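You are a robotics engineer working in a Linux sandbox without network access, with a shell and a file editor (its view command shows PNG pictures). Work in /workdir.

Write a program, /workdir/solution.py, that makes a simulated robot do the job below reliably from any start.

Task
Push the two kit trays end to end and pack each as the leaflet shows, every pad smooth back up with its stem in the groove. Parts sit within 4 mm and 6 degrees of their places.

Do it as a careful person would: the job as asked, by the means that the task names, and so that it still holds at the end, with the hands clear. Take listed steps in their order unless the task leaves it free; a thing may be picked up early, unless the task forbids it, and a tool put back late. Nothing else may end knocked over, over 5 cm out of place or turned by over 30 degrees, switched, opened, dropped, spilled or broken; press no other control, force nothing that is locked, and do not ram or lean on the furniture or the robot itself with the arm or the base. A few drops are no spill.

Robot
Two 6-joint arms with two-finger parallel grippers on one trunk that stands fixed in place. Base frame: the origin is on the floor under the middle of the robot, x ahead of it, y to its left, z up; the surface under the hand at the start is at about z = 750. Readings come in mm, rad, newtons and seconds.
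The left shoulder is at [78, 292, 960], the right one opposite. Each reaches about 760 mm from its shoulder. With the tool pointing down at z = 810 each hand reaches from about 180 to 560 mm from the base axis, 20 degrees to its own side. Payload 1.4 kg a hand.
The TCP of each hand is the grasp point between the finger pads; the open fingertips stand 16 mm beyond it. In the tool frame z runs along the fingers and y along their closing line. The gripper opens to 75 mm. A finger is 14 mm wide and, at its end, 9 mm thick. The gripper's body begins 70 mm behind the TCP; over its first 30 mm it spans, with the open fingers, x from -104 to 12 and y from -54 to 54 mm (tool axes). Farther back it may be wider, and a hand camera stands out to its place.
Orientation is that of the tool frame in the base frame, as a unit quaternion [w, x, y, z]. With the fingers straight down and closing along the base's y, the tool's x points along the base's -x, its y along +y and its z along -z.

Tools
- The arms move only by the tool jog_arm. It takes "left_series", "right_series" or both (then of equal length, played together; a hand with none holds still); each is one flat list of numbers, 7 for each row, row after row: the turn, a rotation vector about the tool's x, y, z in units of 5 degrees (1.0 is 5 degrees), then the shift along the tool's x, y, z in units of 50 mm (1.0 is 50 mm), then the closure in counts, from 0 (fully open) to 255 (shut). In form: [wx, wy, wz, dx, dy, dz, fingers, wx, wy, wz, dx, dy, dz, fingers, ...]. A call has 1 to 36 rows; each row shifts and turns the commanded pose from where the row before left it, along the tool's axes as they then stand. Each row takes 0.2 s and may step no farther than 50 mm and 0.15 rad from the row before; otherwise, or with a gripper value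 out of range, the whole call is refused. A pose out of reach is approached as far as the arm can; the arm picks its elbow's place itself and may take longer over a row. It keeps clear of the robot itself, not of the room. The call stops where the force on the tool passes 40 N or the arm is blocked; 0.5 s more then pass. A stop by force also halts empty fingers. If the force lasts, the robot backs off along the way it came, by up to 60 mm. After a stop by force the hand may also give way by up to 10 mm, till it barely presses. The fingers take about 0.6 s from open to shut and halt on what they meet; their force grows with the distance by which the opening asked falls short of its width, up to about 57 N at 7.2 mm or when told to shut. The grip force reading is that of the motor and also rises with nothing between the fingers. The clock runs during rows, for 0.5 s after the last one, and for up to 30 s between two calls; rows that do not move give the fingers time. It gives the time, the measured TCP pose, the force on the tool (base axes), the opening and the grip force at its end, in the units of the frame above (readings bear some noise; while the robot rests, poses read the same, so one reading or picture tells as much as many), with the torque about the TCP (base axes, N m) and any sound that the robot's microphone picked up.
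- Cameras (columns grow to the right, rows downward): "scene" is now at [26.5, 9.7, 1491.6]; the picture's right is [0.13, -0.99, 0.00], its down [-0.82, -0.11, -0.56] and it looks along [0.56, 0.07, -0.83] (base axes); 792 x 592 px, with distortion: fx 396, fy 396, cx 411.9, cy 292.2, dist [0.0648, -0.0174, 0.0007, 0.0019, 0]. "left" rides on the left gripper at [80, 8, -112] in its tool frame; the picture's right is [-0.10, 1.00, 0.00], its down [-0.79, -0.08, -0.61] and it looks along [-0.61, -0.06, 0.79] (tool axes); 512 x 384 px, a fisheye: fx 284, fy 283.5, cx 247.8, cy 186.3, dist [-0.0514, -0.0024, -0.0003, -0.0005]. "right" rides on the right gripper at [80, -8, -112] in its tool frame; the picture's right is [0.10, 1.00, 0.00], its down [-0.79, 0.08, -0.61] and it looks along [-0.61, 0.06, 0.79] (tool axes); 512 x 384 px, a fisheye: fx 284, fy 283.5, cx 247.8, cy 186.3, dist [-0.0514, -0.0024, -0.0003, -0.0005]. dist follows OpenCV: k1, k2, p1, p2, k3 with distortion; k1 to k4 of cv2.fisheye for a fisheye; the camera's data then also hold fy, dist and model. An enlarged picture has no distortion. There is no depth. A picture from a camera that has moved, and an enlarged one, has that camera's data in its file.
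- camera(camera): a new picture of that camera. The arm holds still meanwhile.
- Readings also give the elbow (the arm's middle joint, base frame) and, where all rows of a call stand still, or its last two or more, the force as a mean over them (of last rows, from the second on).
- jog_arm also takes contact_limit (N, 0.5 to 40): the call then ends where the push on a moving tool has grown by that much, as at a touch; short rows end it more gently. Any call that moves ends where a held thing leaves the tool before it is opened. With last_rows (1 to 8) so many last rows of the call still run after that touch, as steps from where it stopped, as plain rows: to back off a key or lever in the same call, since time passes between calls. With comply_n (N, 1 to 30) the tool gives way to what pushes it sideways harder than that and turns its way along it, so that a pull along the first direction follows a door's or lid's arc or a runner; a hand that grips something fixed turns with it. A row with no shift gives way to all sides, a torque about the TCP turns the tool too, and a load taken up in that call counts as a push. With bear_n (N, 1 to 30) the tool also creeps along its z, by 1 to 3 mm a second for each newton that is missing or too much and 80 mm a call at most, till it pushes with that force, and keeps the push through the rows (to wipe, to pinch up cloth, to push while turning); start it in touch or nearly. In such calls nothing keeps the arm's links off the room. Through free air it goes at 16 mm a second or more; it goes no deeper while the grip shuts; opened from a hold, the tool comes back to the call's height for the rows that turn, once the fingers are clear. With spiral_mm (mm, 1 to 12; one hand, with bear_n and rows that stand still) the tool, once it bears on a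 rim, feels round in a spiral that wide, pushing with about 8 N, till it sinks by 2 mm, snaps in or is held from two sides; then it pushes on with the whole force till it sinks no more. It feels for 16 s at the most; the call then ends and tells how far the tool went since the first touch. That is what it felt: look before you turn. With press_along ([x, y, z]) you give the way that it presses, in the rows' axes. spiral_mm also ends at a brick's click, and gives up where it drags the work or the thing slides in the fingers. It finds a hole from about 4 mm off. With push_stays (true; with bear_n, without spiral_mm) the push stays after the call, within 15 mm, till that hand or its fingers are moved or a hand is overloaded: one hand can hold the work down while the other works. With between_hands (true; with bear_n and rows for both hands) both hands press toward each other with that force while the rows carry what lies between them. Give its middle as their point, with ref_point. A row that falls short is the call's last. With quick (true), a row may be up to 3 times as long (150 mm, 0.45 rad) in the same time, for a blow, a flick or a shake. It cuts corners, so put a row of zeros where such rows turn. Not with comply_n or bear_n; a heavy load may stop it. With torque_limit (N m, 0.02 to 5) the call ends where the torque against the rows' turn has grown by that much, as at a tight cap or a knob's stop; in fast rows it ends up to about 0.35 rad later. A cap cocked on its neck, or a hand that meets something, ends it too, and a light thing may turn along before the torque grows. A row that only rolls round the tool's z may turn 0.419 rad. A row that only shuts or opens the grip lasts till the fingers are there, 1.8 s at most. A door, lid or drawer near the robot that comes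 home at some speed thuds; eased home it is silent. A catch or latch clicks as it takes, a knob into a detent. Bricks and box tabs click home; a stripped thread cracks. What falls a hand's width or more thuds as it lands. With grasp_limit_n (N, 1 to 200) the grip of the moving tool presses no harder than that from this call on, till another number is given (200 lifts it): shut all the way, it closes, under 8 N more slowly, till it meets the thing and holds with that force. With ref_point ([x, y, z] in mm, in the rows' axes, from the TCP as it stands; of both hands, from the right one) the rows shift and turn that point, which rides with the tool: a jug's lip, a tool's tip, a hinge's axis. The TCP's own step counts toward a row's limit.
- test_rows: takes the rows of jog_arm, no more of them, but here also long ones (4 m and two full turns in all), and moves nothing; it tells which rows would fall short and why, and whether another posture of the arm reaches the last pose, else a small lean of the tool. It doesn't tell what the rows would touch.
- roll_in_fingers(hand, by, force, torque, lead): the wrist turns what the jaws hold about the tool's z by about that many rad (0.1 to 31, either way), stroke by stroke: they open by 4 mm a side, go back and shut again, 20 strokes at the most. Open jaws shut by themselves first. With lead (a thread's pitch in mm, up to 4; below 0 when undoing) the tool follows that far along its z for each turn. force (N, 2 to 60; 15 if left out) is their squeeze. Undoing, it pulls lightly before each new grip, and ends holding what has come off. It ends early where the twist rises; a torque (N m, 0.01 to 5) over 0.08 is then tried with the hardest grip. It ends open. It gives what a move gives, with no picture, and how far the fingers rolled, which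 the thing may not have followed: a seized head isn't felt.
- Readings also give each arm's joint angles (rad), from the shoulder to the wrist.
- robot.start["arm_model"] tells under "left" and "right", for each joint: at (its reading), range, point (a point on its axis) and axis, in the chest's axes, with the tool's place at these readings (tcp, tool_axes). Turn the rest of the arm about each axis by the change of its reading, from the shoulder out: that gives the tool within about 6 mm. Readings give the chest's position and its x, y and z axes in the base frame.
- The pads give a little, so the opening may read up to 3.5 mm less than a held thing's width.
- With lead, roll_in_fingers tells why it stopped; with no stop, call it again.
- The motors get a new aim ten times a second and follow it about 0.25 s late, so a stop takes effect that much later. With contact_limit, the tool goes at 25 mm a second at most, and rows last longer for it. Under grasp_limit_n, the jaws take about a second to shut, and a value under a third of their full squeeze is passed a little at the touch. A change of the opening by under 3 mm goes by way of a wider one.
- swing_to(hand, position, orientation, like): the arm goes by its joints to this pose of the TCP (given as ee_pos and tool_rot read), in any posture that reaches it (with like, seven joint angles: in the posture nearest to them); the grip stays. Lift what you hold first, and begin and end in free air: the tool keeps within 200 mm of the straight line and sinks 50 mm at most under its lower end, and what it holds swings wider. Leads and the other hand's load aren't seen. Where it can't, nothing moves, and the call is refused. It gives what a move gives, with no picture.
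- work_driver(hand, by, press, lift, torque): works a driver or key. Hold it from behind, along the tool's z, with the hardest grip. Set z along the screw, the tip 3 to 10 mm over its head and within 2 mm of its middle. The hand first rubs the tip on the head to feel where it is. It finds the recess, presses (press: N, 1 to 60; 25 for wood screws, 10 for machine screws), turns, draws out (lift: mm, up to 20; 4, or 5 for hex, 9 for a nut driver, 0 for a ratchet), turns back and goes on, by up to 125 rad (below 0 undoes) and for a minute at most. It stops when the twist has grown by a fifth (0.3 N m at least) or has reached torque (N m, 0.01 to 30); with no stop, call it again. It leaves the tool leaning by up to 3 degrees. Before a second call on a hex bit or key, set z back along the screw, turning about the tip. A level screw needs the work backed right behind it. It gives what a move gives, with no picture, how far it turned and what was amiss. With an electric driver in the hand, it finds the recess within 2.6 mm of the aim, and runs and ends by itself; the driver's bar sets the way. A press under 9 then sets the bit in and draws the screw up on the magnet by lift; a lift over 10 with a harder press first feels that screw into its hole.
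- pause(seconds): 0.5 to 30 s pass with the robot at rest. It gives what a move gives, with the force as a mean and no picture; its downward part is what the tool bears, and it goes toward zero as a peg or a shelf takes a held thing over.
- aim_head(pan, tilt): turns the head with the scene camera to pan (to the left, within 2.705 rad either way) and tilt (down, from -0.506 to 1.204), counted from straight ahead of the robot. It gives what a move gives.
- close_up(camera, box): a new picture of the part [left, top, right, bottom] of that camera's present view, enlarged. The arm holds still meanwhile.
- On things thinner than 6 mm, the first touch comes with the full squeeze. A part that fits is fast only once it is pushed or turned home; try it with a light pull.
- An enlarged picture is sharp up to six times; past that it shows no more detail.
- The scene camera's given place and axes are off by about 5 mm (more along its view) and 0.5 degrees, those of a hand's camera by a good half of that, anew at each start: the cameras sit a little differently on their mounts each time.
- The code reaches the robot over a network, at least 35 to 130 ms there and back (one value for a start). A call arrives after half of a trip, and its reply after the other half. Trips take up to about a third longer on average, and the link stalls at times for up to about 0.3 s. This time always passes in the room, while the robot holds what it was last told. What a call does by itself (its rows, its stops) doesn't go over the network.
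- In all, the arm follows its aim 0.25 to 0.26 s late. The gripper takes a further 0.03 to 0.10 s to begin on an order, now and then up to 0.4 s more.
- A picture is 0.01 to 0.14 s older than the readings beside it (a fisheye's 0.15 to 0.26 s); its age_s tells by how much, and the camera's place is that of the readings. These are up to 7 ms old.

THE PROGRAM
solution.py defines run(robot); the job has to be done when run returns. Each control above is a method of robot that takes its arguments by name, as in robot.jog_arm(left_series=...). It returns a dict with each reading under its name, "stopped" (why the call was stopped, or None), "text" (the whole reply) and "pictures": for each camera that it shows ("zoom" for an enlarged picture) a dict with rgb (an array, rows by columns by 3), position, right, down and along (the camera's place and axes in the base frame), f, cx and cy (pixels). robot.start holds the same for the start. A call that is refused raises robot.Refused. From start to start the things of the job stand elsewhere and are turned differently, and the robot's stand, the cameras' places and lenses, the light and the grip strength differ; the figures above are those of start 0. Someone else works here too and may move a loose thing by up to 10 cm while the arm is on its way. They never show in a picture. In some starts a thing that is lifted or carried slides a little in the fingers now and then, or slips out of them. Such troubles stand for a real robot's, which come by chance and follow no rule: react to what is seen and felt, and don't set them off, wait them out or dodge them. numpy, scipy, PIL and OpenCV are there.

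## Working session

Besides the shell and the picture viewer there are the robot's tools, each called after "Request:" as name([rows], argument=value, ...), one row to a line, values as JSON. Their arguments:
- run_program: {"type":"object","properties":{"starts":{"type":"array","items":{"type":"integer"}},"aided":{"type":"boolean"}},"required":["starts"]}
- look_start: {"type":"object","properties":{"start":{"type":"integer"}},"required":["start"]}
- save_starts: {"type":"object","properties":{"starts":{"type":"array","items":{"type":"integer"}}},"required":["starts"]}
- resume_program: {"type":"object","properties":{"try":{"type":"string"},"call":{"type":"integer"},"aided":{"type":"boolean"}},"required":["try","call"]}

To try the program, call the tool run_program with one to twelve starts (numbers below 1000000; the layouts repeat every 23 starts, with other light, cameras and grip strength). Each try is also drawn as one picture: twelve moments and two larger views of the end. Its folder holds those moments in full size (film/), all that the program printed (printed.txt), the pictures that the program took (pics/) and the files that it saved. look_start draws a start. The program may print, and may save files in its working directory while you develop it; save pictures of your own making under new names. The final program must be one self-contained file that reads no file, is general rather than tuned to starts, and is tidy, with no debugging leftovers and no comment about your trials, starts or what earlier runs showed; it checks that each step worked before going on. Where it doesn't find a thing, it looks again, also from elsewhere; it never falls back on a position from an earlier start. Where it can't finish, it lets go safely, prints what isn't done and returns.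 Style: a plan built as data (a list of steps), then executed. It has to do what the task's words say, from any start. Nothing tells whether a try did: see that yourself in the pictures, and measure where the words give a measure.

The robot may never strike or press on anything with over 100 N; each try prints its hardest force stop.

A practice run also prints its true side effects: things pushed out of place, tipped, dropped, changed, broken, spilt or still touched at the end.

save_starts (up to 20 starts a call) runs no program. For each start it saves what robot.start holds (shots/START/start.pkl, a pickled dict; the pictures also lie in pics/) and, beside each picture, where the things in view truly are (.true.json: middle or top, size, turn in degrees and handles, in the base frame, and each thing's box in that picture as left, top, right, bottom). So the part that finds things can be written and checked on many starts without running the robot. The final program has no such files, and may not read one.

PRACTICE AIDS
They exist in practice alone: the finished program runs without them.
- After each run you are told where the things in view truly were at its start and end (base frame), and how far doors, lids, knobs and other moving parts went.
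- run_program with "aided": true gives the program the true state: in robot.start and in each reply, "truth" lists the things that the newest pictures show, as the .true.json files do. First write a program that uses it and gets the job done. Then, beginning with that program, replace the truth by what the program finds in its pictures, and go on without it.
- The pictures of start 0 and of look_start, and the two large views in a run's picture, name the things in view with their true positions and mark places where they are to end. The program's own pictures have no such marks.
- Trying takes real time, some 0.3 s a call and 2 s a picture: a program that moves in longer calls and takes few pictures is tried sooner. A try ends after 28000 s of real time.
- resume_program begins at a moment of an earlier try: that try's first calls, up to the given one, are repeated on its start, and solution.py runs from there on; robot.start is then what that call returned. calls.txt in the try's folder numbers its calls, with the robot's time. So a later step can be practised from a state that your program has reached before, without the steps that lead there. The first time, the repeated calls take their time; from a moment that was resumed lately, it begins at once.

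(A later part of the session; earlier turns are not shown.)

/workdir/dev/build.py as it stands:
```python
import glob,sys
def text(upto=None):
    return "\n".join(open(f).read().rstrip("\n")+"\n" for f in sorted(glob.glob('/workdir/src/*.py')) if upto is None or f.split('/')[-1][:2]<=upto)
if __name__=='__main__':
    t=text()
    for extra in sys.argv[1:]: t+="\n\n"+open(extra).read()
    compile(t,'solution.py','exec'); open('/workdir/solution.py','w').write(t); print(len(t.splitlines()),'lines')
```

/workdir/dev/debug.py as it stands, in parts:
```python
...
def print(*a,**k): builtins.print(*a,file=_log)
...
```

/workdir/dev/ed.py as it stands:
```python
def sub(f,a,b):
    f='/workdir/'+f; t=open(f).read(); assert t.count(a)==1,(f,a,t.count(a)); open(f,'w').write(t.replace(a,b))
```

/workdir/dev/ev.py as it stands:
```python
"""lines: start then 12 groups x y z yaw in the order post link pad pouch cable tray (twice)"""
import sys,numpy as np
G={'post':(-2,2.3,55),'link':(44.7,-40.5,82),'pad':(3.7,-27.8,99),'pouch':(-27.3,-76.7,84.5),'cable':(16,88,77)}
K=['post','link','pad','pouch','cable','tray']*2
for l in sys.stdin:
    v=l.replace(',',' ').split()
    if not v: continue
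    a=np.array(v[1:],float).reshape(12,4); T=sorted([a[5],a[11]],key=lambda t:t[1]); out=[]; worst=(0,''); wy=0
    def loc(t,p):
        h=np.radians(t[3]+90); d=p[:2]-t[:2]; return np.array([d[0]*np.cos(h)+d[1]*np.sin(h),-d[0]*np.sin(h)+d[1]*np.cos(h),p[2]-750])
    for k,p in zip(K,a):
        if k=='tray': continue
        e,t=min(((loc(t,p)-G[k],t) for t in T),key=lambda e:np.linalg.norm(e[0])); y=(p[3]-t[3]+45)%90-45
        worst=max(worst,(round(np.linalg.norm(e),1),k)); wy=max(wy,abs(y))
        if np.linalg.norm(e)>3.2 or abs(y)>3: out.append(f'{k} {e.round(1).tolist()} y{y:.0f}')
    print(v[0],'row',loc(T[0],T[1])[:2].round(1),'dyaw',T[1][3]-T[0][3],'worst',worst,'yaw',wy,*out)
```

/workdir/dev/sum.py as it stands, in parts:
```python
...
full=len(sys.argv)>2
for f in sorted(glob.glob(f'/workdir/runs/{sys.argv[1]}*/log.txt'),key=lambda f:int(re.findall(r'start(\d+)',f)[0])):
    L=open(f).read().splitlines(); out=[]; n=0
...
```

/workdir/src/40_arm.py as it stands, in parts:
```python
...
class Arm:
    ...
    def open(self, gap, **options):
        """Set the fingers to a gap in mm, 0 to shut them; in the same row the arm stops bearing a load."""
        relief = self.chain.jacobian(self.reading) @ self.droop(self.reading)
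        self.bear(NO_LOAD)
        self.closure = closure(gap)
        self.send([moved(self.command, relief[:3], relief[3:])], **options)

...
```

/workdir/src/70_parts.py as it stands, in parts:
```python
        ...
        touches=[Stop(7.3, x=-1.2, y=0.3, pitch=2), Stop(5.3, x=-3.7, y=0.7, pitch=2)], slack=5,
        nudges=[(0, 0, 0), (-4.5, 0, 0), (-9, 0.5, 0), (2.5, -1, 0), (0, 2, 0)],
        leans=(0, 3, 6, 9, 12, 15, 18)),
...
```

```bash
cd /workdir; sed -n '/^class Chain/,$p' src/10_geometry.py
```

```text
class Chain:
    """The six joints of one arm."""

    JOINTS = [0, 1, 3, 4, 5, 6]

    def __init__(self, start, side):
        model = start["arm_model"][side]
        chest = frame_of(start["chest axes"], start["chest position"])
        self.rest = np.array(model["at"])[self.JOINTS]
        self.range = np.array(model["range"])[self.JOINTS]
        self.points = carry(chest, np.array(model["point"])[self.JOINTS])
        self.axes = np.array(model["axis"])[self.JOINTS] @ chest[:3, :3].T
        self.axes /= np.linalg.norm(self.axes, axis=1, keepdims=True)
        self.tool = chest @ frame_of(model["tool_axes"], model["tcp"])
        self.twists = np.zeros((6, 4, 4))
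        self.twists[:, :3, :3] = np.cross(np.eye(3), self.axes[:, None])
        self.twists[:, :3, 3] = np.cross(self.points, self.axes)

    def links(self, angles):
        """The tool's pose, and a point on and the direction of each joint's axis."""
        turn = (angles - self.rest)[:, None, None]
        steps = np.eye(4) + np.sin(turn) * self.twists + (1 - np.cos(turn)) * (self.twists @ self.twists)
        frames = np.array(list(itertools.accumulate(steps, np.matmul)))
        points, axes = (np.einsum("nij,nj->ni", frames[:, :3, :3], each) for each in (self.points, self.axes))
        return frames[-1] @ self.tool, points + frames[:, :3, 3], axes

    def forward(self, angles):
        return self.links(angles)[0]

    def jacobian(self, goal):
        """How the tool shifts and turns with each joint, at a pose."""
        tool, points, axes = self.links(self.posture(goal)[0])
        return np.vstack([np.cross(axes, tool[:3, 3] - points).T, axes.T])

    def weight(self, angles, load, own=True):
        """The rough torque of gravity (N m) on each joint from a load, and from the arm's own mass."""
        tool, points, axes = self.links(angles)
        masses = [(load.mass, carry(tool, load.centre), 6)]
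        if own:
            masses += [(0.9, (points[1] + points[2]) / 2, 2), (0.9, (points[2] + points[3]) / 2, 3),
                       (0.4, points[3], 3), (0.4, points[4], 4), (0.9, carry(tool, (-35, 0, -100)), 6)]
        torque = np.zeros(6)
        for mass, centre, joints in masses:
            lever = centre - points[:joints]
            torque[:joints] += mass * 9.81e-3 * (lever[:, 0] * axes[:joints, 1] - lever[:, 1] * axes[:joints, 0])
        return torque

    def posture(self, goal):
        """Joint angles with the elbow up for a pose, and the reach (mm) that is left to spare."""
        wrist, pointing = carry(goal, (-44, 0, -166)) - self.points[0], goal[:3, 2]
        swing = math.atan2(wrist[1], wrist[0])
        outward, sideways = carry(about("z", -swing / DEG), pointing)[:2]
        pitch = math.atan2(outward, -pointing[2])
        reach = math.hypot(wrist[0], wrist[1]) - 20 - 74 * math.sin(pitch)
        rise = wrist[2] - 41 + 74 * math.cos(pitch)
        span = math.hypot(reach, rise)
        bend = math.acos(np.clip((264 ** 2 + 252.2 ** 2 - span ** 2) / (2 * 264 * 252.2), -1, 1))
        upper = math.atan2(reach, rise) - math.asin(252.2 * math.sin(bend) / min(span, 516.2))
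        lower = upper + math.pi - bend
        mirror = np.sign(self.axes[0, 2])
        angles = np.array([mirror * swing, upper, math.pi + 0.24 - bend, math.pi - 0.24 - pitch - lower,
                           math.pi / 2 - mirror * math.asin(sideways), 0.0])
        tool, _, axes = self.links(angles)
        angles[5] = heading(inverse(tool) @ goal) * DEG * np.sign(axes[5] @ tool[:3, 2])
        to_stops = np.minimum(angles - self.range[:, 0], self.range[:, 1] - angles).min()
        return angles, min(516 - span, 200 * to_stops)

    def from_body(self, goal):
        """How far (mm) the hand's camera stays from the robot's trunk and from its own shoulder."""
        x, y, z = camera = carry(goal, (80, 0, -112))
        return min(max(x - 192, z - 873, abs(y) - 450), math.hypot(*(camera - self.points[0])[:2]) - 80)

    def within_reach(self, goal):
        """A pose, kept off the joints' stops and the body and drawn in as far as is needed."""
        for _ in range(60):
            angles, spare = self.posture(goal)
            allowed = np.clip(angles, *(self.range + (0.04, -0.04)).T)
            outward = (goal[:3, 3] - self.points[0]) * (1, 1, 0)
            outward /= np.linalg.norm(outward)
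            if spare < 5 and np.abs(allowed - angles).max() > 0.005:
                goal = moved(goal, turn=difference(self.forward(allowed), self.forward(angles))[3:])
            elif spare < 5:
                goal = moved(goal, -6 * outward)
            elif self.from_body(goal) < 5:
                goal = moved(goal, 5 * outward + (0, 0, 3))
            else:
                break
        return goal
```

```bash
cd /workdir; for r in 077 078 079 080 081 082; do python dev/sum.py $r | grep -o "^[0-9]* n\|pos [-0-9,]* y[-0-9]* e[0-9]*" | tr '\n' ' ' | sed 's/[0-9]* n \([0-9]* n \)*\([0-9]* n \)pos/\2pos/g' | cut -c1-200; echo; done; grep -c "^ push" runs/08[12]_*/log.txt | tr '\n' ' ' | sed 's/runs\/08._start//g; s/\/log.txt//g'; echo; for f in runs/08[125]_*/log.txt; do awk '/^== /{s=$2} /^ push/&&s>4{printf "%s ",s}' $f; done
```

```text
35 n 36 n 38 n 39 n 40 n 41 n 42 n 43 n 44 n 45 n 46 n 49 n 

47 n 48 n 50 n 51 n 52 n 53 n 54 n 55 n 56 n 57 n 60 n 62 n 

47 n 48 n 50 n 51 n 52 n 53 n 54 n 55 n 56 n 57 n 60 n 62 n 

48 n 51 n 53 n 55 n 57 n 60 n 

80 n pos -1,4,0 y-1 e95 

74 n 75 n 76 n 77 n 78 n 79 n 81 n 82 n 83 n 84 n 85 n 86 n 

63:8 64:12 65:13 66:9 67:8 68:12 69:15 70:6 71:8 72:13 73:9 80:6 74:7 75:7 76:5 77:8 78:5 79:8 81:6 82:6 83:8 84:7 85:7 86:12 
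9 9 9 9 17 5 5 9 9 17 9 9 17 17 17 20 9 9 9 9 9 9 9 17 17 17 9 17 9 5 17 17 17 17 17 9 9 9 9 9 9 17 17 9 9 9 9 9 14 14 5 5 9 9 9 19 15 15 15 15 19 9 
```

```bash
cd /workdir/dev; python - <<'EOF'
from ed import sub
sub('src/70_parts.py','nudges=[(0, 0, 0), (-4.5, 0, 0), (-9, 0.5, 0), (2.5, -1, 0), (0, 2, 0)]','nudges=[(0, 0, 0), (-4.5, 0, 0), (-3.5, 1.7, 0), (-8, 0.5, 0), (2.5, -1, 0)]')
EOF
cd ..; python dev/build.py; cp solution.py solution_v2.py; awk 'length>120' solution.py | wc -l; python -m pyflakes solution.py 2>&1 | head -3; cd dev; python mock.py 3 | cut -c1-200; cd ..; diff solution_v1.py solution.py | grep -c '^[<>]'
```

```text
1935 lines
0
python3.13: No module named pyflakes
3 calls 462 rows 3579 p p p p p p post:l23/38 post:r27/38 link:r13/8 link:r13/24 link:r32/12 pad:l42/30 pad:l16/45 pouch:r11/20 pouch:r15/20 cable:r18/30 cable:l29/20 cable:r39/20
42
```

Request:
run_program(starts=[112,113,114,115,116,117,118,119,120,121,122,123])

```text
start 112: the program ran to its end; ended at 992 s after 702 calls; force stops 0; side effects: none; picture: runs/086_start112/film.png
truly, at the start (base frame, mm): kit post middle [568.0, 100.0, 804.0], turned 0.0 degrees; kit link arm middle [326.0, -421.0, 764.0], turned -91.0 degrees; kit charging pad middle [394.0, 340.0, 788.0], turned -84.0 degrees; kit screw pouch middle [531.0, -433.0, 771.0], turned -93.0 degrees; kit cable bundle middle [424.0, -427.0, 764.0], turned -95.0 degrees; kit tray middle [404.0, -149.0, 801.0], turned -99.0 degrees; kit post middle [568.0, -145.0, 804.0], turned 0.0 degrees; kit link arm middle [374.0, -424.0, 764.0], turned -94.0 degrees; kit charging pad middle [539.0, 348.0, 788.0], turned -89.0 degrees; kit screw pouch middle [581.0, -435.0, 771.0], turned -93.0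 degrees; kit cable bundle middle [480.0, -430.0, 764.0], turned -92.0 degrees; kit tray middle [388.0, 130.0, 801.0], turned -90.0 degrees; small parts board middle [446.0, -428.0, 759.0], turned -93.0 degrees; post rest middle [558.0, -25.0, 775.0], turned -90.0 degrees; pad rest middle [467.0, 344.0, 767.0], turned -87.0 degrees
truly, at the end (base frame, mm): kit post middle [379.0, 133.0, 805.0], turned 0.0 degrees; kit link arm middle [432.0, -146.0, 832.0], turned -89.0 degrees; kit charging pad middle [388.0, 103.0, 849.0], turned -89.0 degrees; kit screw pouch middle [357.0, 52.0, 836.0], turned 2.0 degrees; kit cable bundle middle [399.0, 219.0, 827.0], turned 1.0 degrees; kit tray middle [387.0, -107.0, 801.0], turned -89.0 degrees; kit post middle [384.0, -104.0, 805.0], turned 0.0 degrees; kit link arm middle [429.0, 91.0, 832.0], turned -89.0 degrees; kit charging pad middle [392.0, -135.0, 849.0], turned -89.0 degrees; kit screw pouch middle [361.0, -185.0, 836.0], turned 2.0 degrees; kit cable bundle middle [402.0, -16.0, 827.0], turned 0.0 degrees; kit tray middle [383.0, 130.0, 801.0], turned -89.0 degrees; small parts board middle [446.0, -428.0, 759.0], turned -93.0 degrees; pad rest middle [467.0, 344.0, 767.0], turned -87.0 degrees

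start 113: the program ran to its end; ended at 1175 s after 846 calls; force stops 0; side effects: none; picture: runs/086_start113/film.png
truly, at the start (base frame, mm): kit post middle [618.0, 149.0, 804.0], turned 0.0 degrees; kit link arm middle [380.0, -344.0, 764.0], turned -98.0 degrees; kit charging pad middle [430.0, 418.0, 788.0], turned -74.0 degrees; kit screw pouch middle [582.0, -379.0, 771.0], turned -100.0 degrees; kit cable bundle middle [476.0, -361.0, 764.0], turned -102.0 degrees; kit tray middle [464.0, -89.0, 801.0], turned -86.0 degrees; kit post middle [618.0, -96.0, 804.0], turned 0.0 degrees; kit link arm middle [427.0, -352.0, 764.0], turned -101.0 degrees; kit charging pad middle [571.0, 452.0, 788.0], turned -79.0 degrees; kit screw pouch middle [631.0, -387.0, 771.0], turned -100.0 degrees; kit cable bundle middle [531.0, -371.0, 764.0], turned -99.0 degrees; kit tray middle [413.0, 194.0, 801.0], turned 81.0 degrees; small parts board middle [498.0, -365.0, 759.0], turned -100.0 degrees; post rest middle [608.0, 25.0, 775.0], turned -90.0 degrees; pad rest middle [501.0, 435.0, 767.0], turned -77.0 degrees
truly, at the end (base frame, mm): kit post middle [420.0, 148.0, 805.0], turned -1.0 degrees; kit link arm middle [468.0, 106.0, 832.0], turned -91.0 degrees; kit charging pad middle [428.0, 119.0, 849.0], turned -90.0 degrees; kit screw pouch middle [396.0, 69.0, 836.0], turned 0.0 degrees; kit cable bundle middle [440.0, 234.0, 827.0], turned 1.0 degrees; kit tray middle [423.0, -91.0, 801.0], turned -90.0 degrees; kit post middle [422.0, -87.0, 805.0], turned -1.0 degrees; kit link arm middle [468.0, -131.0, 832.0], turned -90.0 degrees; kit charging pad middle [427.0, -118.0, 849.0], turned -90.0 degrees; kit screw pouch middle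 [396.0, -167.0, 835.0], turned 1.0 degrees; kit cable bundle middle [440.0, -3.0, 827.0], turned 0.0 degrees; kit tray middle [423.0, 146.0, 801.0], turned -90.0 degrees; pad rest middle [501.0, 435.0, 767.0], turned -77.0 degrees; small parts board middle [497.0, -365.0, 759.0], turned -100.0 degrees

start 114: the program ran to its end; ended at 1165 s after 867 calls; force stops 0; side effects: none; picture: runs/086_start114/film.png
truly, at the start (base frame, mm): kit post middle [618.0, 49.0, 804.0], turned 0.0 degrees; kit link arm middle [369.0, -471.0, 764.0], turned -87.0 degrees; kit charging pad middle [428.0, 301.0, 788.0], turned -90.0 degrees; kit screw pouch middle [574.0, -469.0, 771.0], turned -89.0 degrees; kit cable bundle middle [467.0, -470.0, 764.0], turned -91.0 degrees; kit tray middle [453.0, -230.0, 801.0], turned -80.0 degrees; kit post middle [618.0, -196.0, 804.0], turned 0.0 degrees; kit link arm middle [417.0, -470.0, 764.0], turned -90.0 degrees; kit charging pad middle [573.0, 295.0, 788.0], turned -95.0 degrees; kit screw pouch middle [624.0, -469.0, 771.0], turned -89.0 degrees; kit cable bundle middle [543.0, -493.0, 764.0], turned -90.0 degrees; kit tray middle [438.0, 80.0, 801.0], turned -90.0 degrees; small parts board middle [489.0, -470.0, 759.0], turned -89.0 degrees; pad rest middle [501.0, 298.0, 767.0], turned -93.0 degrees
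truly, at the end (base frame, mm): kit post middle [436.0, 111.0, 805.0], turned -1.0 degrees; kit link arm middle [480.0, -167.0, 832.0], turned -91.0 degrees; kit charging pad middle [443.0, 80.0, 849.0], turned -91.0 degrees; kit screw pouch middle [412.0, 33.0, 836.0], turned 0.0 degrees; kit cable bundle middle [458.0, 194.0, 827.0], turned 1.0 degrees; kit tray middle [436.0, -126.0, 801.0], turned -91.0 degrees; kit post middle [433.0, -121.0, 805.0], turned -1.0 degrees; kit link arm middle [483.0, 67.0, 832.0], turned -91.0 degrees; kit charging pad middle [439.0, -155.0, 849.0], turned -91.0 degrees; kit screw pouch middle [409.0, -202.0, 836.0], turned -1.0 degrees; kit cable bundle middle [454.0, -40.0, 827.0], turned 1.0 degrees; kit tray middle [440.0, 109.0, 801.0], turned -91.0 degrees; small parts board middle [486.0, -469.0, 759.0], turned -89.0 degrees
pack a pouch into the left tray: pouch 2 is not properly between the fingers (5 mm)
pack a pouch into the right tray: pouch 1 is not properly between the fingers (0 mm)
pack a cable into the right tray: the fingers do not get round cable 1

start 115: the program ran to its end; ended at 1023 s after 725 calls; force stops 0; side effects: none; picture: runs/086_start115/film.png
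truly, at the start (base frame, mm): kit post middle [618.0, 199.0, 804.0], turned 0.0 degrees; kit link arm middle [371.0, -351.0, 764.0], turned -83.0 degrees; kit charging pad middle [406.0, 475.0, 788.0], turned -90.0 degrees; kit screw pouch middle [575.0, -334.0, 771.0], turned -85.0 degrees; kit cable bundle middle [469.0, -343.0, 764.0], turned -87.0 degrees; kit tray middle [437.0, -79.0, 801.0], turned -82.0 degrees; kit post middle [618.0, -46.0, 804.0], turned 0.0 degrees; kit link arm middle [419.0, -347.0, 764.0], turned -86.0 degrees; kit charging pad middle [551.0, 469.0, 788.0], turned -95.0 degrees; kit screw pouch middle [625.0, -330.0, 771.0], turned -85.0 degrees; kit cable bundle middle [525.0, -338.0, 764.0], turned -84.0 degrees; kit tray middle [408.0, 230.0, 801.0], turned -94.0 degrees; small parts board middle [491.0, -341.0, 759.0], turned -85.0 degrees; post rest middle [608.0, 75.0, 775.0], turned -90.0 degrees; pad rest middle [479.0, 472.0, 767.0], turned -93.0 degrees
truly, at the end (base frame, mm): kit post middle [411.0, 149.0, 805.0], turned 1.0 degrees; kit link arm middle [463.0, -129.0, 832.0], turned -89.0 degrees; kit charging pad middle [420.0, 119.0, 849.0], turned -90.0 degrees; kit screw pouch middle [388.0, 69.0, 836.0], turned 0.0 degrees; kit cable bundle middle [430.0, 234.0, 827.0], turned 2.0 degrees; kit tray middle [418.0, -89.0, 801.0], turned -89.0 degrees; kit post middle [417.0, -85.0, 805.0], turned 1.0 degrees; kit link arm middle [459.0, 105.0, 832.0], turned -89.0 degrees; kit charging pad middle [424.0, -116.0, 849.0], turned -89.0 degrees; kit screw pouch middle [393.0, -167.0, 835.0], turned 3.0 degrees; kit cable bundle middle [433.0, 0.0, 827.0], turned 1.0 degrees; kit tray middle [414.0, 146.0, 801.0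], turned -89.0 degrees; pad rest middle [479.0, 472.0, 767.0], turned -93.0 degrees; small parts board middle [490.0, -341.0, 759.0], turned -85.0 degrees

start 116: the program ran to its end; ended at 1009 s after 756 calls; force stops 0; side effects: none; picture: runs/086_start116/film.png
truly, at the start (base frame, mm): kit post middle [568.0, 99.0, 804.0], turned 0.0 degrees; kit link arm middle [321.0, -417.0, 764.0], turned -90.0 degrees; kit charging pad middle [402.0, 349.0, 788.0], turned -90.0 degrees; kit screw pouch middle [526.0, -425.0, 771.0], turned -92.0 degrees; kit cable bundle middle [419.0, -421.0, 764.0], turned -94.0 degrees; kit tray middle [401.0, -201.0, 801.0], turned -80.0 degrees; kit post middle [568.0, -146.0, 804.0], turned 0.0 degrees; kit link arm middle [369.0, -419.0, 764.0], turned -93.0 degrees; kit charging pad middle [547.0, 343.0, 788.0], turned -95.0 degrees; kit screw pouch middle [576.0, -427.0, 771.0], turned -92.0 degrees; kit cable bundle middle [475.0, -423.0, 764.0], turned -91.0 degrees; kit tray middle [388.0, 130.0, 801.0], turned -90.0 degrees; post rest middle [558.0, -25.0, 775.0], turned -90.0 degrees; small parts board middle [441.0, -422.0, 759.0], turned -92.0 degrees; pad rest middle [475.0, 346.0, 767.0], turned -93.0 degrees; leaflet middle [715.0, -20.0, 1017.0], turned -90.0 degrees
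truly, at the end (base frame, mm): kit post middle [385.0, 134.0, 805.0], turned -1.0 degrees; kit link arm middle [431.0, -143.0, 832.0], turned -90.0 degrees; kit charging pad middle [393.0, 103.0, 849.0], turned -90.0 degrees; kit screw pouch middle [361.0, 55.0, 837.0], turned 1.0 degrees; kit cable bundle middle [406.0, 219.0, 827.0], turned 1.0 degrees; kit tray middle [388.0, -104.0, 801.0], turned -90.0 degrees; kit post middle [387.0, -100.0, 805.0], turned -1.0 degrees; kit link arm middle [433.0, 91.0, 832.0], turned -90.0 degrees; kit charging pad middle [391.0, -132.0, 849.0], turned -90.0 degrees; kit screw pouch middle [360.0, -180.0, 835.0], turned 1.0 degrees; kit cable bundle middle [405.0, -13.0, 827.0], turned 0.0 degrees; kit tray middle [389.0, 131.0, 801.0], turned -90.0 degrees; small parts board middle [441.0, -422.0, 759.0], turned -92.0 degrees; pad rest middle [475.0, 346.0, 767.0], turned -93.0 degrees
pack a link into the right tray: link 1 is not where it was

start 117: the program ran to its end; ended at 1160 s after 874 calls; force stops 0; side effects: none; picture: runs/086_start117/film.png
truly, at the start (base frame, mm): kit post middle [568.0, -1.0, 804.0], turned 0.0 degrees; kit link arm middle [319.0, -545.0, 764.0], turned -87.0 degrees; kit charging pad middle [375.0, 267.0, 788.0], turned -65.0 degrees; kit screw pouch middle [524.0, -542.0, 771.0], turned -89.0 degrees; kit cable bundle middle [417.0, -544.0, 764.0], turned -91.0 degrees; kit tray middle [385.0, -310.0, 801.0], turned -79.0 degrees; kit post middle [568.0, -246.0, 804.0], turned 0.0 degrees; kit link arm middle [367.0, -544.0, 764.0], turned -90.0 degrees; kit charging pad middle [509.0, 322.0, 788.0], turned -70.0 degrees; kit screw pouch middle [574.0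, -542.0, 771.0], turned -89.0 degrees; kit cable bundle middle [473.0, -543.0, 764.0], turned -88.0 degrees; kit tray middle [387.0, 4.0, 801.0], turned -86.0 degrees; small parts board middle [439.0, -544.0, 759.0], turned -89.0 degrees; pad rest middle [442.0, 295.0, 767.0], turned -68.0 degrees; post rest middle [558.0, -125.0, 775.0], turned -90.0 degrees
truly, at the end (base frame, mm): kit post middle [378.0, 83.0, 805.0], turned -3.0 degrees; kit link arm middle [417.0, -196.0, 832.0], turned -92.0 degrees; kit charging pad middle [384.0, 51.0, 849.0], turned -91.0 degrees; kit screw pouch middle [352.0, 5.0, 836.0], turned -2.0 degrees; kit cable bundle middle [402.0, 166.0, 827.0], turned 0.0 degrees; kit tray middle [374.0, -156.0, 801.0], turned -92.0 degrees; kit post middle [372.0, -151.0, 805.0], turned -2.0 degrees; kit link arm middle [424.0, 38.0, 832.0], turned -92.0 degrees; kit charging pad middle [378.0, -185.0, 849.0], turned -92.0 degrees; kit screw pouch middle [345.0, -231.0, 836.0], turned -1.0 degrees; kit cable bundle middle [394.0, -67.0, 827.0], turned -2.0 degrees; kit tray middle [382.0, 80.0, 801.0], turned -92.0 degrees; small parts board middle [439.0, -544.0, 759.0], turned -89.0 degrees; pad rest middle [442.0, 295.0, 767.0], turned -68.0 degrees
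pad 1 is not seen to lie exactly in its place
pad 1 is not seen to lie exactly in its place

start 118: the program ran to its end; ended at 1147 s after 876 calls; force stops 0; side effects: none; picture: runs/086_start118/film.png
truly, at the start (base frame, mm): kit post middle [618.0, 49.0, 804.0], turned 0.0 degrees; kit link arm middle [389.0, -448.0, 764.0], turned -79.0 degrees; kit charging pad middle [432.0, 312.0, 788.0], turned -83.0 degrees; kit screw pouch middle [591.0, -417.0, 771.0], turned -81.0 degrees; kit cable bundle middle [486.0, -434.0, 764.0], turned -83.0 degrees; kit tray middle [462.0, -165.0, 801.0], turned -86.0 degrees; kit post middle [618.0, -196.0, 804.0], turned 0.0 degrees; kit link arm middle [436.0, -441.0, 764.0], turned -82.0 degrees; kit charging pad middle [576.0, 322.0, 788.0], turned -88.0 degrees; kit screw pouch middle [641.0, -410.0, 771.0], turned -81.0 degrees; kit cable bundle middle [541.0, -425.0, 764.0], turned -80.0 degrees; kit tray middle [423.0, 99.0, 801.0], turned 88.0 degrees; post rest middle [608.0, -75.0, 775.0], turned -90.0 degrees; small parts board middle [507.0, -430.0, 759.0], turned -81.0 degrees; pad rest middle [505.0, 317.0, 767.0], turned -86.0 degrees
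truly, at the end (base frame, mm): kit post middle [420.0, 116.0, 805.0], turned -1.0 degrees; kit link arm middle [464.0, -166.0, 832.0], turned -90.0 degrees; kit charging pad middle [427.0, 86.0, 849.0], turned -90.0 degrees; kit screw pouch middle [395.0, 35.0, 836.0], turned 2.0 degrees; kit cable bundle middle [438.0, -36.0, 827.0], turned 1.0 degrees; kit tray middle [421.0, -123.0, 801.0], turned -90.0 degrees; kit post middle [418.0, -121.0, 805.0], turned 0.0 degrees; kit link arm middle [468.0, 75.0, 832.0], turned -91.0 degrees; kit charging pad middle [425.0, -152.0, 849.0], turned -91.0 degrees; kit screw pouch middle [393.0, -202.0, 836.0], turned 1.0 degrees; kit cable bundle middle [440.0, 200.0, 827.0], turned -1.0 degrees; kit tray middle [422.0, 114.0, 801.0], turned -91.0 degrees; small parts board middle [507.0, -430.0, 759.0], turned -81.0 degrees
pack a pouch into the left tray: pouch 2 is not properly between the fingers (5 mm)

start 119: the program ran to its end; ended at 1079 s after 785 calls; force stops 0; side effects: none; picture: runs/086_start119/film.png
truly, at the start (base frame, mm): kit post middle [618.0, 149.0, 804.0], turned 0.0 degrees; kit link arm middle [371.0, -383.0, 764.0], turned -89.0 degrees; kit charging pad middle [419.0, 352.0, 788.0], turned -79.0 degrees; kit screw pouch middle [576.0, -387.0, 771.0], turned -91.0 degrees; kit cable bundle middle [469.0, -385.0, 764.0], turned -93.0 degrees; kit tray middle [433.0, -137.0, 801.0], turned -77.0 degrees; kit post middle [618.0, -96.0, 804.0], turned 0.0 degrees; kit link arm middle [420.0, -383.0, 764.0], turned -92.0 degrees; kit charging pad middle [562.0, 374.0, 788.0], turned -84.0 degrees; kit screw pouch middle [626.0, -387.0, 771.0], turned -91.0 degrees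; kit cable bundle middle [525.0, -386.0, 764.0], turned -90.0 degrees; kit tray middle [449.0, 147.0, 801.0], turned 83.0 degrees; pad rest middle [491.0, 363.0, 767.0], turned -82.0 degrees; small parts board middle [491.0, -385.0, 759.0], turned -91.0 degrees; post rest middle [608.0, 25.0, 775.0], turned -90.0 degrees
truly, at the end (base frame, mm): kit post middle [438.0, 147.0, 805.0], turned -1.0 degrees; kit link arm middle [483.0, -132.0, 832.0], turned -91.0 degrees; kit charging pad middle [444.0, 118.0, 849.0], turned -90.0 degrees; kit screw pouch middle [411.0, 71.0, 836.0], turned -2.0 degrees; kit cable bundle middle [456.0, 234.0, 828.0], turned -1.0 degrees; kit tray middle [438.0, -89.0, 801.0], turned -90.0 degrees; kit post middle [438.0, -85.0, 805.0], turned 0.0 degrees; kit link arm middle [483.0, 104.0, 832.0], turned -90.0 degrees; kit charging pad middle [443.0, -117.0, 849.0], turned -91.0 degrees; kit screw pouch middle [411.0, -165.0, 835.0], turned 1.0 degrees; kit cable bundle middle [456.0, -2.0, 827.0], turned -1.0 degrees; kit tray middle [439.0, 146.0, 801.0], turned -90.0 degrees; small parts board middle [491.0, -385.0, 759.0], turned -91.0 degrees; pad rest middle [491.0, 363.0, 767.0], turned -82.0 degrees
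pad 2 is not seen to lie exactly in its place

start 120: the program ran to its end; ended at 948 s after 719 calls; force stops 0; side effects: none; picture: runs/086_start120/film.png
truly, at the start (base frame, mm): kit post middle [518.0, 49.0, 804.0], turned 0.0 degrees; kit link arm middle [287.0, -462.0, 764.0], turned -93.0 degrees; kit charging pad middle [333.0, 330.0, 788.0], turned -97.0 degrees; kit screw pouch middle [491.0, -481.0, 771.0], turned -95.0 degrees; kit cable bundle middle [384.0, -471.0, 764.0], turned -97.0 degrees; kit tray middle [324.0, -230.0, 801.0], turned -82.0 degrees; kit post middle [518.0, -196.0, 804.0], turned 0.0 degrees; kit link arm middle [335.0, -466.0, 764.0], turned -96.0 degrees; kit charging pad middle [477.0, 306.0, 788.0], turned -102.0 degrees; kit screw pouch middle [541.0, -485.0, 771.0], turned -95.0 degrees; kit cable bundle middle [440.0, -476.0, 764.0], turned -94.0 degrees; kit tray middle [338.0, 80.0, 801.0], turned -90.0 degrees; post rest middle [508.0, -75.0, 775.0], turned -90.0 degrees; pad rest middle [406.0, 318.0, 767.0], turned -100.0 degrees; leaflet middle [669.0, -59.0, 1017.0], turned -89.0 degrees; small parts board middle [406.0, -473.0, 759.0], turned -95.0 degrees
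truly, at the end (base frame, mm): kit post middle [337.0, 108.0, 805.0], turned -2.0 degrees; kit link arm middle [374.0, -171.0, 832.0], turned -92.0 degrees; kit charging pad middle [343.0, 79.0, 850.0], turned -91.0 degrees; kit screw pouch middle [310.0, 32.0, 836.0], turned -2.0 degrees; kit cable bundle middle [359.0, 195.0, 827.0], turned -2.0 degrees; kit tray middle [332.0, -129.0, 801.0], turned -92.0 degrees; kit post middle [328.0, -127.0, 805.0], turned -2.0 degrees; kit link arm middle [382.0, 65.0, 832.0], turned -92.0 degrees; kit charging pad middle [334.0, -157.0, 849.0], turned -91.0 degrees; kit screw pouch middle [302.0, -203.0, 836.0], turned -2.0 degrees; kit cable bundle middle [351.0, -44.0, 827.0], turned -1.0 degrees; kit tray middle [339.0, 108.0, 801.0], turned -92.0 degrees; small parts board middle [405.0, -473.0, 759.0], turned -95.0 degrees; pad rest middle [406.0, 318.0, 767.0], turned -100.0 degrees

start 121: the program ran to its end; ended at 1000 s after 690 calls; force stops 0; side effects: none; picture: runs/086_start121/film.png
truly, at the start (base frame, mm): kit post middle [568.0, 49.0, 804.0], turned 0.0 degrees; kit link arm middle [322.0, -461.0, 764.0], turned 85.0 degrees; kit charging pad middle [392.0, 323.0, 788.0], turned -86.0 degrees; kit screw pouch middle [524.0, -441.0, 771.0], turned -88.0 degrees; kit cable bundle middle [423.0, -429.0, 764.0], turned 94.0 degrees; kit tray middle [393.0, -209.0, 801.0], turned -82.0 degrees; kit post middle [568.0, -196.0, 804.0], turned 0.0 degrees; kit link arm middle [368.0, -446.0, 764.0], turned -89.0 degrees; kit charging pad middle [537.0, 327.0, 788.0], turned -91.0 degrees; kit screw pouch middle [574.0, -439.0, 771.0], turned -88.0 degrees; kit cable bundle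 middle [473.0, -443.0, 764.0], turned -87.0 degrees; kit tray middle [385.0, 94.0, 801.0], turned -102.0 degrees; small parts board middle [440.0, -444.0, 759.0], turned -88.0 degrees; pad rest middle [465.0, 325.0, 767.0], turned -89.0 degrees; post rest middle [558.0, -75.0, 775.0], turned -90.0 degrees
truly, at the end (base frame, mm): kit post middle [384.0, 107.0, 805.0], turned -2.0 degrees; kit link arm middle [431.0, 68.0, 832.0], turned -91.0 degrees; kit charging pad middle [389.0, 80.0, 849.0], turned -91.0 degrees; kit screw pouch middle [357.0, 31.0, 836.0], turned -1.0 degrees; kit cable bundle middle [403.0, 196.0, 827.0], turned -2.0 degrees; kit tray middle [379.0, -130.0, 801.0], turned -91.0 degrees; kit post middle [377.0, -126.0, 805.0], turned -2.0 degrees; kit link arm middle [423.0, -172.0, 832.0], turned -91.0 degrees; kit charging pad middle [384.0, -158.0, 849.0], turned -91.0 degrees; kit screw pouch middle [351.0, -207.0, 836.0], turned 0.0 degrees; kit cable bundle middle [398.0, -43.0, 827.0], turned -1.0 degrees; kit tray middle [385.0, 107.0, 801.0], turned -91.0 degrees; small parts board middle [439.0, -444.0, 759.0], turned -88.0 degrees; pad rest middle [465.0, 325.0, 767.0], turned -89.0 degrees

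start 122: the program ran to its end; ended at 1041 s after 737 calls; force stops 0; side effects: none; picture: runs/086_start122/film.png
truly, at the start (base frame, mm): kit post middle [518.0, 49.0, 804.0], turned 0.0 degrees; kit link arm middle [272.0, -480.0, 764.0], turned -92.0 degrees; kit charging pad middle [347.0, 339.0, 788.0], turned -101.0 degrees; kit screw pouch middle [477.0, -494.0, 771.0], turned -94.0 degrees; kit cable bundle middle [370.0, -487.0, 764.0], turned -96.0 degrees; kit tray middle [360.0, -229.0, 801.0], turned -91.0 degrees; kit post middle [518.0, -196.0, 804.0], turned 0.0 degrees; kit link arm middle [320.0, -483.0, 764.0], turned -95.0 degrees; kit charging pad middle [488.0, 305.0, 788.0], turned -106.0 degrees; kit screw pouch middle [526.0, -498.0, 771.0], turned -94.0 degrees; kit cable bundle middle [420.0, -513.0, 764.0], turned 74.0 degrees; kit tray middle [338.0, 80.0, 801.0], turned -90.0 degrees; post rest middle [508.0, -75.0, 775.0], turned -90.0 degrees; small parts board middle [392.0, -489.0, 759.0], turned -94.0 degrees; leaflet middle [662.0, -77.0, 1017.0], turned -90.0 degrees; pad rest middle [418.0, 322.0, 767.0], turned -104.0 degrees
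truly, at the end (base frame, mm): kit post middle [333.0, 111.0, 805.0], turned -2.0 degrees; kit link arm middle [372.0, -171.0, 832.0], turned -92.0 degrees; kit charging pad middle [340.0, 80.0, 849.0], turned -91.0 degrees; kit screw pouch middle [307.0, 34.0, 836.0], turned -2.0 degrees; kit cable bundle middle [356.0, 196.0, 827.0], turned -2.0 degrees; kit tray middle [329.0, -127.0, 801.0], turned -92.0 degrees; kit post middle [326.0, -122.0, 805.0], turned -2.0 degrees; kit link arm middle [380.0, 66.0, 832.0], turned -91.0 degrees; kit charging pad middle [333.0, -156.0, 849.0], turned -92.0 degrees; kit screw pouch middle [299.0, -202.0, 836.0], turned -1.0 degrees; kit cable bundle middle [350.0, -39.0, 827.0], turned -3.0 degrees; kit tray middle [336.0, 109.0, 801.0], turned -92.0 degrees; small parts board middle [391.0, -489.0, 759.0], turned -94.0 degrees; pad rest middle [418.0, 322.0, 767.0], turned -104.0 degrees

start 123: the program ran to its end; ended at 1158 s after 852 calls; force stops 0; side effects: none; picture: runs/086_start123/film.png
truly, at the start (base frame, mm): kit post middle [568.0, 49.0, 804.0], turned 0.0 degrees; kit link arm middle [327.0, -457.0, 764.0], turned -98.0 degrees; kit charging pad middle [401.0, 310.0, 788.0], turned -84.0 degrees; kit screw pouch middle [529.0, -492.0, 771.0], turned -100.0 degrees; kit cable bundle middle [423.0, -474.0, 764.0], turned -102.0 degrees; kit tray middle [416.0, -172.0, 801.0], turned -93.0 degrees; kit post middle [568.0, -196.0, 804.0], turned 0.0 degrees; kit link arm middle [374.0, -465.0, 764.0], turned -101.0 degrees; kit charging pad middle [545.0, 318.0, 788.0], turned -89.0 degrees; kit screw pouch middle [578.0, -501.0, 771.0], turned -100.0 degrees; kit cable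 bundle middle [478.0, -484.0, 764.0], turned -99.0 degrees; kit tray middle [350.0, 106.0, 801.0], turned 91.0 degrees; pad rest middle [474.0, 314.0, 767.0], turned -87.0 degrees; small parts board middle [445.0, -478.0, 759.0], turned -100.0 degrees
truly, at the end (base frame, mm): kit post middle [379.0, 112.0, 805.0], turned 0.0 degrees; kit link arm middle [424.0, -161.0, 832.0], turned -89.0 degrees; kit charging pad middle [383.0, 85.0, 849.0], turned -89.0 degrees; kit screw pouch middle [352.0, 37.0, 835.0], turned -3.0 degrees; kit cable bundle middle [395.0, 202.0, 828.0], turned 1.0 degrees; kit tray middle [379.0, -123.0, 801.0], turned -90.0 degrees; kit post middle [378.0, -120.0, 805.0], turned 0.0 degrees; kit link arm middle [423.0, 73.0, 832.0], turned -89.0 degrees; kit charging pad middle [384.0, -152.0, 849.0], turned -90.0 degrees; kit screw pouch middle [352.0, -201.0, 836.0], turned 3.0 degrees; kit cable bundle middle [395.0, -34.0, 827.0], turned 2.0 degrees; kit tray middle [378.0, 113.0, 801.0], turned -89.0 degrees; small parts board middle [445.0, -478.0, 759.0], turned -100.0 degrees; pad rest middle [474.0, 314.0, 767.0], turned -87.0 degrees
```

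```bash
cd /workdir; python dev/ev.py <<'EOF'
112 379 133 805 0, 432 -146 832 -89, 388 103 849 -89, 357 52 836 2, 399 219 827 1, 387 -107 801 -89, 384 -104 805 0, 429 91 832 -89, 392 -135 849 -89, 361 -185 836 2, 402 -16 827 0, 383 130 801 -89
113 420 148 805 -1, 468 106 832 -91, 428 119 849 -90, 396 69 836 0, 440 234 827 1, 423 -91 801 -90, 422 -87 805 -1, 468 -131 832 -90, 427 -118 849 -90, 396 -167 835 1, 440 -3 827 0, 423 146 801 -90
114 436 111 805 -1, 480 -167 832 -91, 443 80 849 -91, 412 33 836 0, 458 194 827 1, 436 -126 801 -91, 433 -121 805 -1, 483 67 832 -91, 439 -155 849 -91, 409 -202 836 -1, 454 -40 827 1, 440 109 801 -91
115 411 149 805 1, 463 -129 832 -89, 420 119 849 -90, 388 69 836 0, 430 234 827 2, 418 -89 801 -89, 417 -85 805 1, 459 105 832 -89, 424 -116 849 -89, 393 -167 835 3, 433 0 827 1, 414 146 801 -89
116 385 134 805 -1, 431 -143 832 -90, 393 103 849 -90, 361 55 837 1, 406 219 827 1, 388 -104 801 -90, 387 -100 805 -1, 433 91 832 -90, 391 -132 849 -90, 360 -180 835 1, 405 -13 827 0, 389 131 801 -90
117 378 83 805 -3, 417 -196 832 -92, 384 51 849 -91, 352 5 836 -2, 402 166 827 0, 374 -156 801 -92, 372 -151 805 -2, 424 38 832 -92, 378 -185 849 -92, 345 -231 836 -1, 394 -67 827 -2, 382 80 801 -92
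118 420 116 805 -1, 464 -166 832 -90, 427 86 849 -90, 395 35 836 2, 438 -36 827 1, 421 -123 801 -90, 418 -121 805 0, 468 75 832 -91, 425 -152 849 -91, 393 -202 836 1, 440 200 827 -1, 422 114 801 -91
119 438 147 805 -1, 483 -132 832 -91, 444 118 849 -90, 411 71 836 -2, 456 234 828 -1, 438 -89 801 -90, 438 -85 805 0, 483 104 832 -90, 443 -117 849 -91, 411 -165 835 1, 456 -2 827 -1, 439 146 801 -90
120 337 108 805 -2, 374 -171 832 -92, 343 79 850 -91, 310 32 836 -2, 359 195 827 -2, 332 -129 801 -92, 328 -127 805 -2, 382 65 832 -92, 334 -157 849 -91, 302 -203 836 -2, 351 -44 827 -1, 339 108 801 -92
121 384 107 805 -2, 431 68 832 -91, 389 80 849 -91, 357 31 836 -1, 403 196 827 -2, 379 -130 801 -91, 377 -126 805 -2, 423 -172 832 -91, 384 -158 849 -91, 351 -207 836 0, 398 -43 827 -1, 385 107 801 -91
122 333 111 805 -2, 372 -171 832 -92, 340 80 849 -91, 307 34 836 -2, 356 196 827 -2, 329 -127 801 -92, 326 -122 805 -2, 380 66 832 -91, 333 -156 849 -92, 299 -202 836 -1, 350 -39 827 -3, 336 109 801 -92
123 379 112 805 0, 424 -161 832 -89, 383 85 849 -89, 352 37 835 -3, 395 202 828 1, 379 -123 801 -90, 378 -120 805 0, 423 73 832 -89, 384 -152 849 -90, 352 -201 836 3, 395 -34 827 2, 378 113 801 -89
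EOF
python - <<'EOF'
from PIL import Image, ImageDraw
import glob
print(sorted(glob.glob('/workdir/runs/086_start117/film/*')))
print(Image.open('/workdir/runs/086_start117/film.png').size)
EOF
```

```text
112 row [1.00e-01 2.37e+02] dyaw 0.0 worst (np.float64(2.8), 'cable') yaw 1.0
113 row [  0. 237.] dyaw 0.0 worst (np.float64(2.0), 'post') yaw 1.0
114 row [-1.00e-01  2.35e+02] dyaw 0.0 worst (np.float64(2.9), 'post') yaw 2.0
115 row [1.00e-01 2.35e+02] dyaw 0.0 worst (np.float64(2.0), 'post') yaw 2.0
116 row [  1. 235.] dyaw 0.0 worst (np.float64(3.2), 'cable') yaw 1.0
117 row [-2.000e-01  2.361e+02] dyaw 0.0 worst (np.float64(2.6), 'post') yaw 2.0
118 row [  1. 237.] dyaw -1.0 worst (np.float64(3.6), 'pouch') yaw 3.0 pouch [1.7, -2.8, 1.5] y3
119 row [  1. 235.] dyaw 0.0 worst (np.float64(2.6), 'post') yaw 2.0
120 row [ -1.3 237.1] dyaw 0.0 worst (np.float64(2.4), 'post') yaw 1.0
121 row [  1.9 237.1] dyaw 0.0 worst (np.float64(3.0), 'link') yaw 1.0
122 row [ -1.2 236.1] dyaw 0.0 worst (np.float64(2.8), 'post') yaw 1.0
123 row [ -1. 236.] dyaw 1.0 worst (np.float64(4.5), 'post') yaw 4.0 post [3.0, -3.3, 0.0] y-1 pouch [-0.0, 1.2, 0.5] y-4
['/workdir/runs/086_start117/film/00_0s.png', '/workdir/runs/086_start117/film/01_42s.png', '/workdir/runs/086_start117/film/02_94s.png', '/workdir/runs/086_start117/film/03_135s.png', '/workdir/runs/086_start117/film/04_191s.png', '/workdir/runs/086_start117/film/05_265s.png', '/workdir/runs/086_start117/film/06_417s.png', '/workdir/runs/086_start117/film/07_579s.png', '/workdir/runs/086_start117/film/08_715s.png', '/workdir/runs/086_start117/film/09_840s.png', '/workdir/runs/086_start117/film/10_1047s.png', '/workdir/runs/086_start117/film/11_1160s.png']
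(1280, 1000)
```

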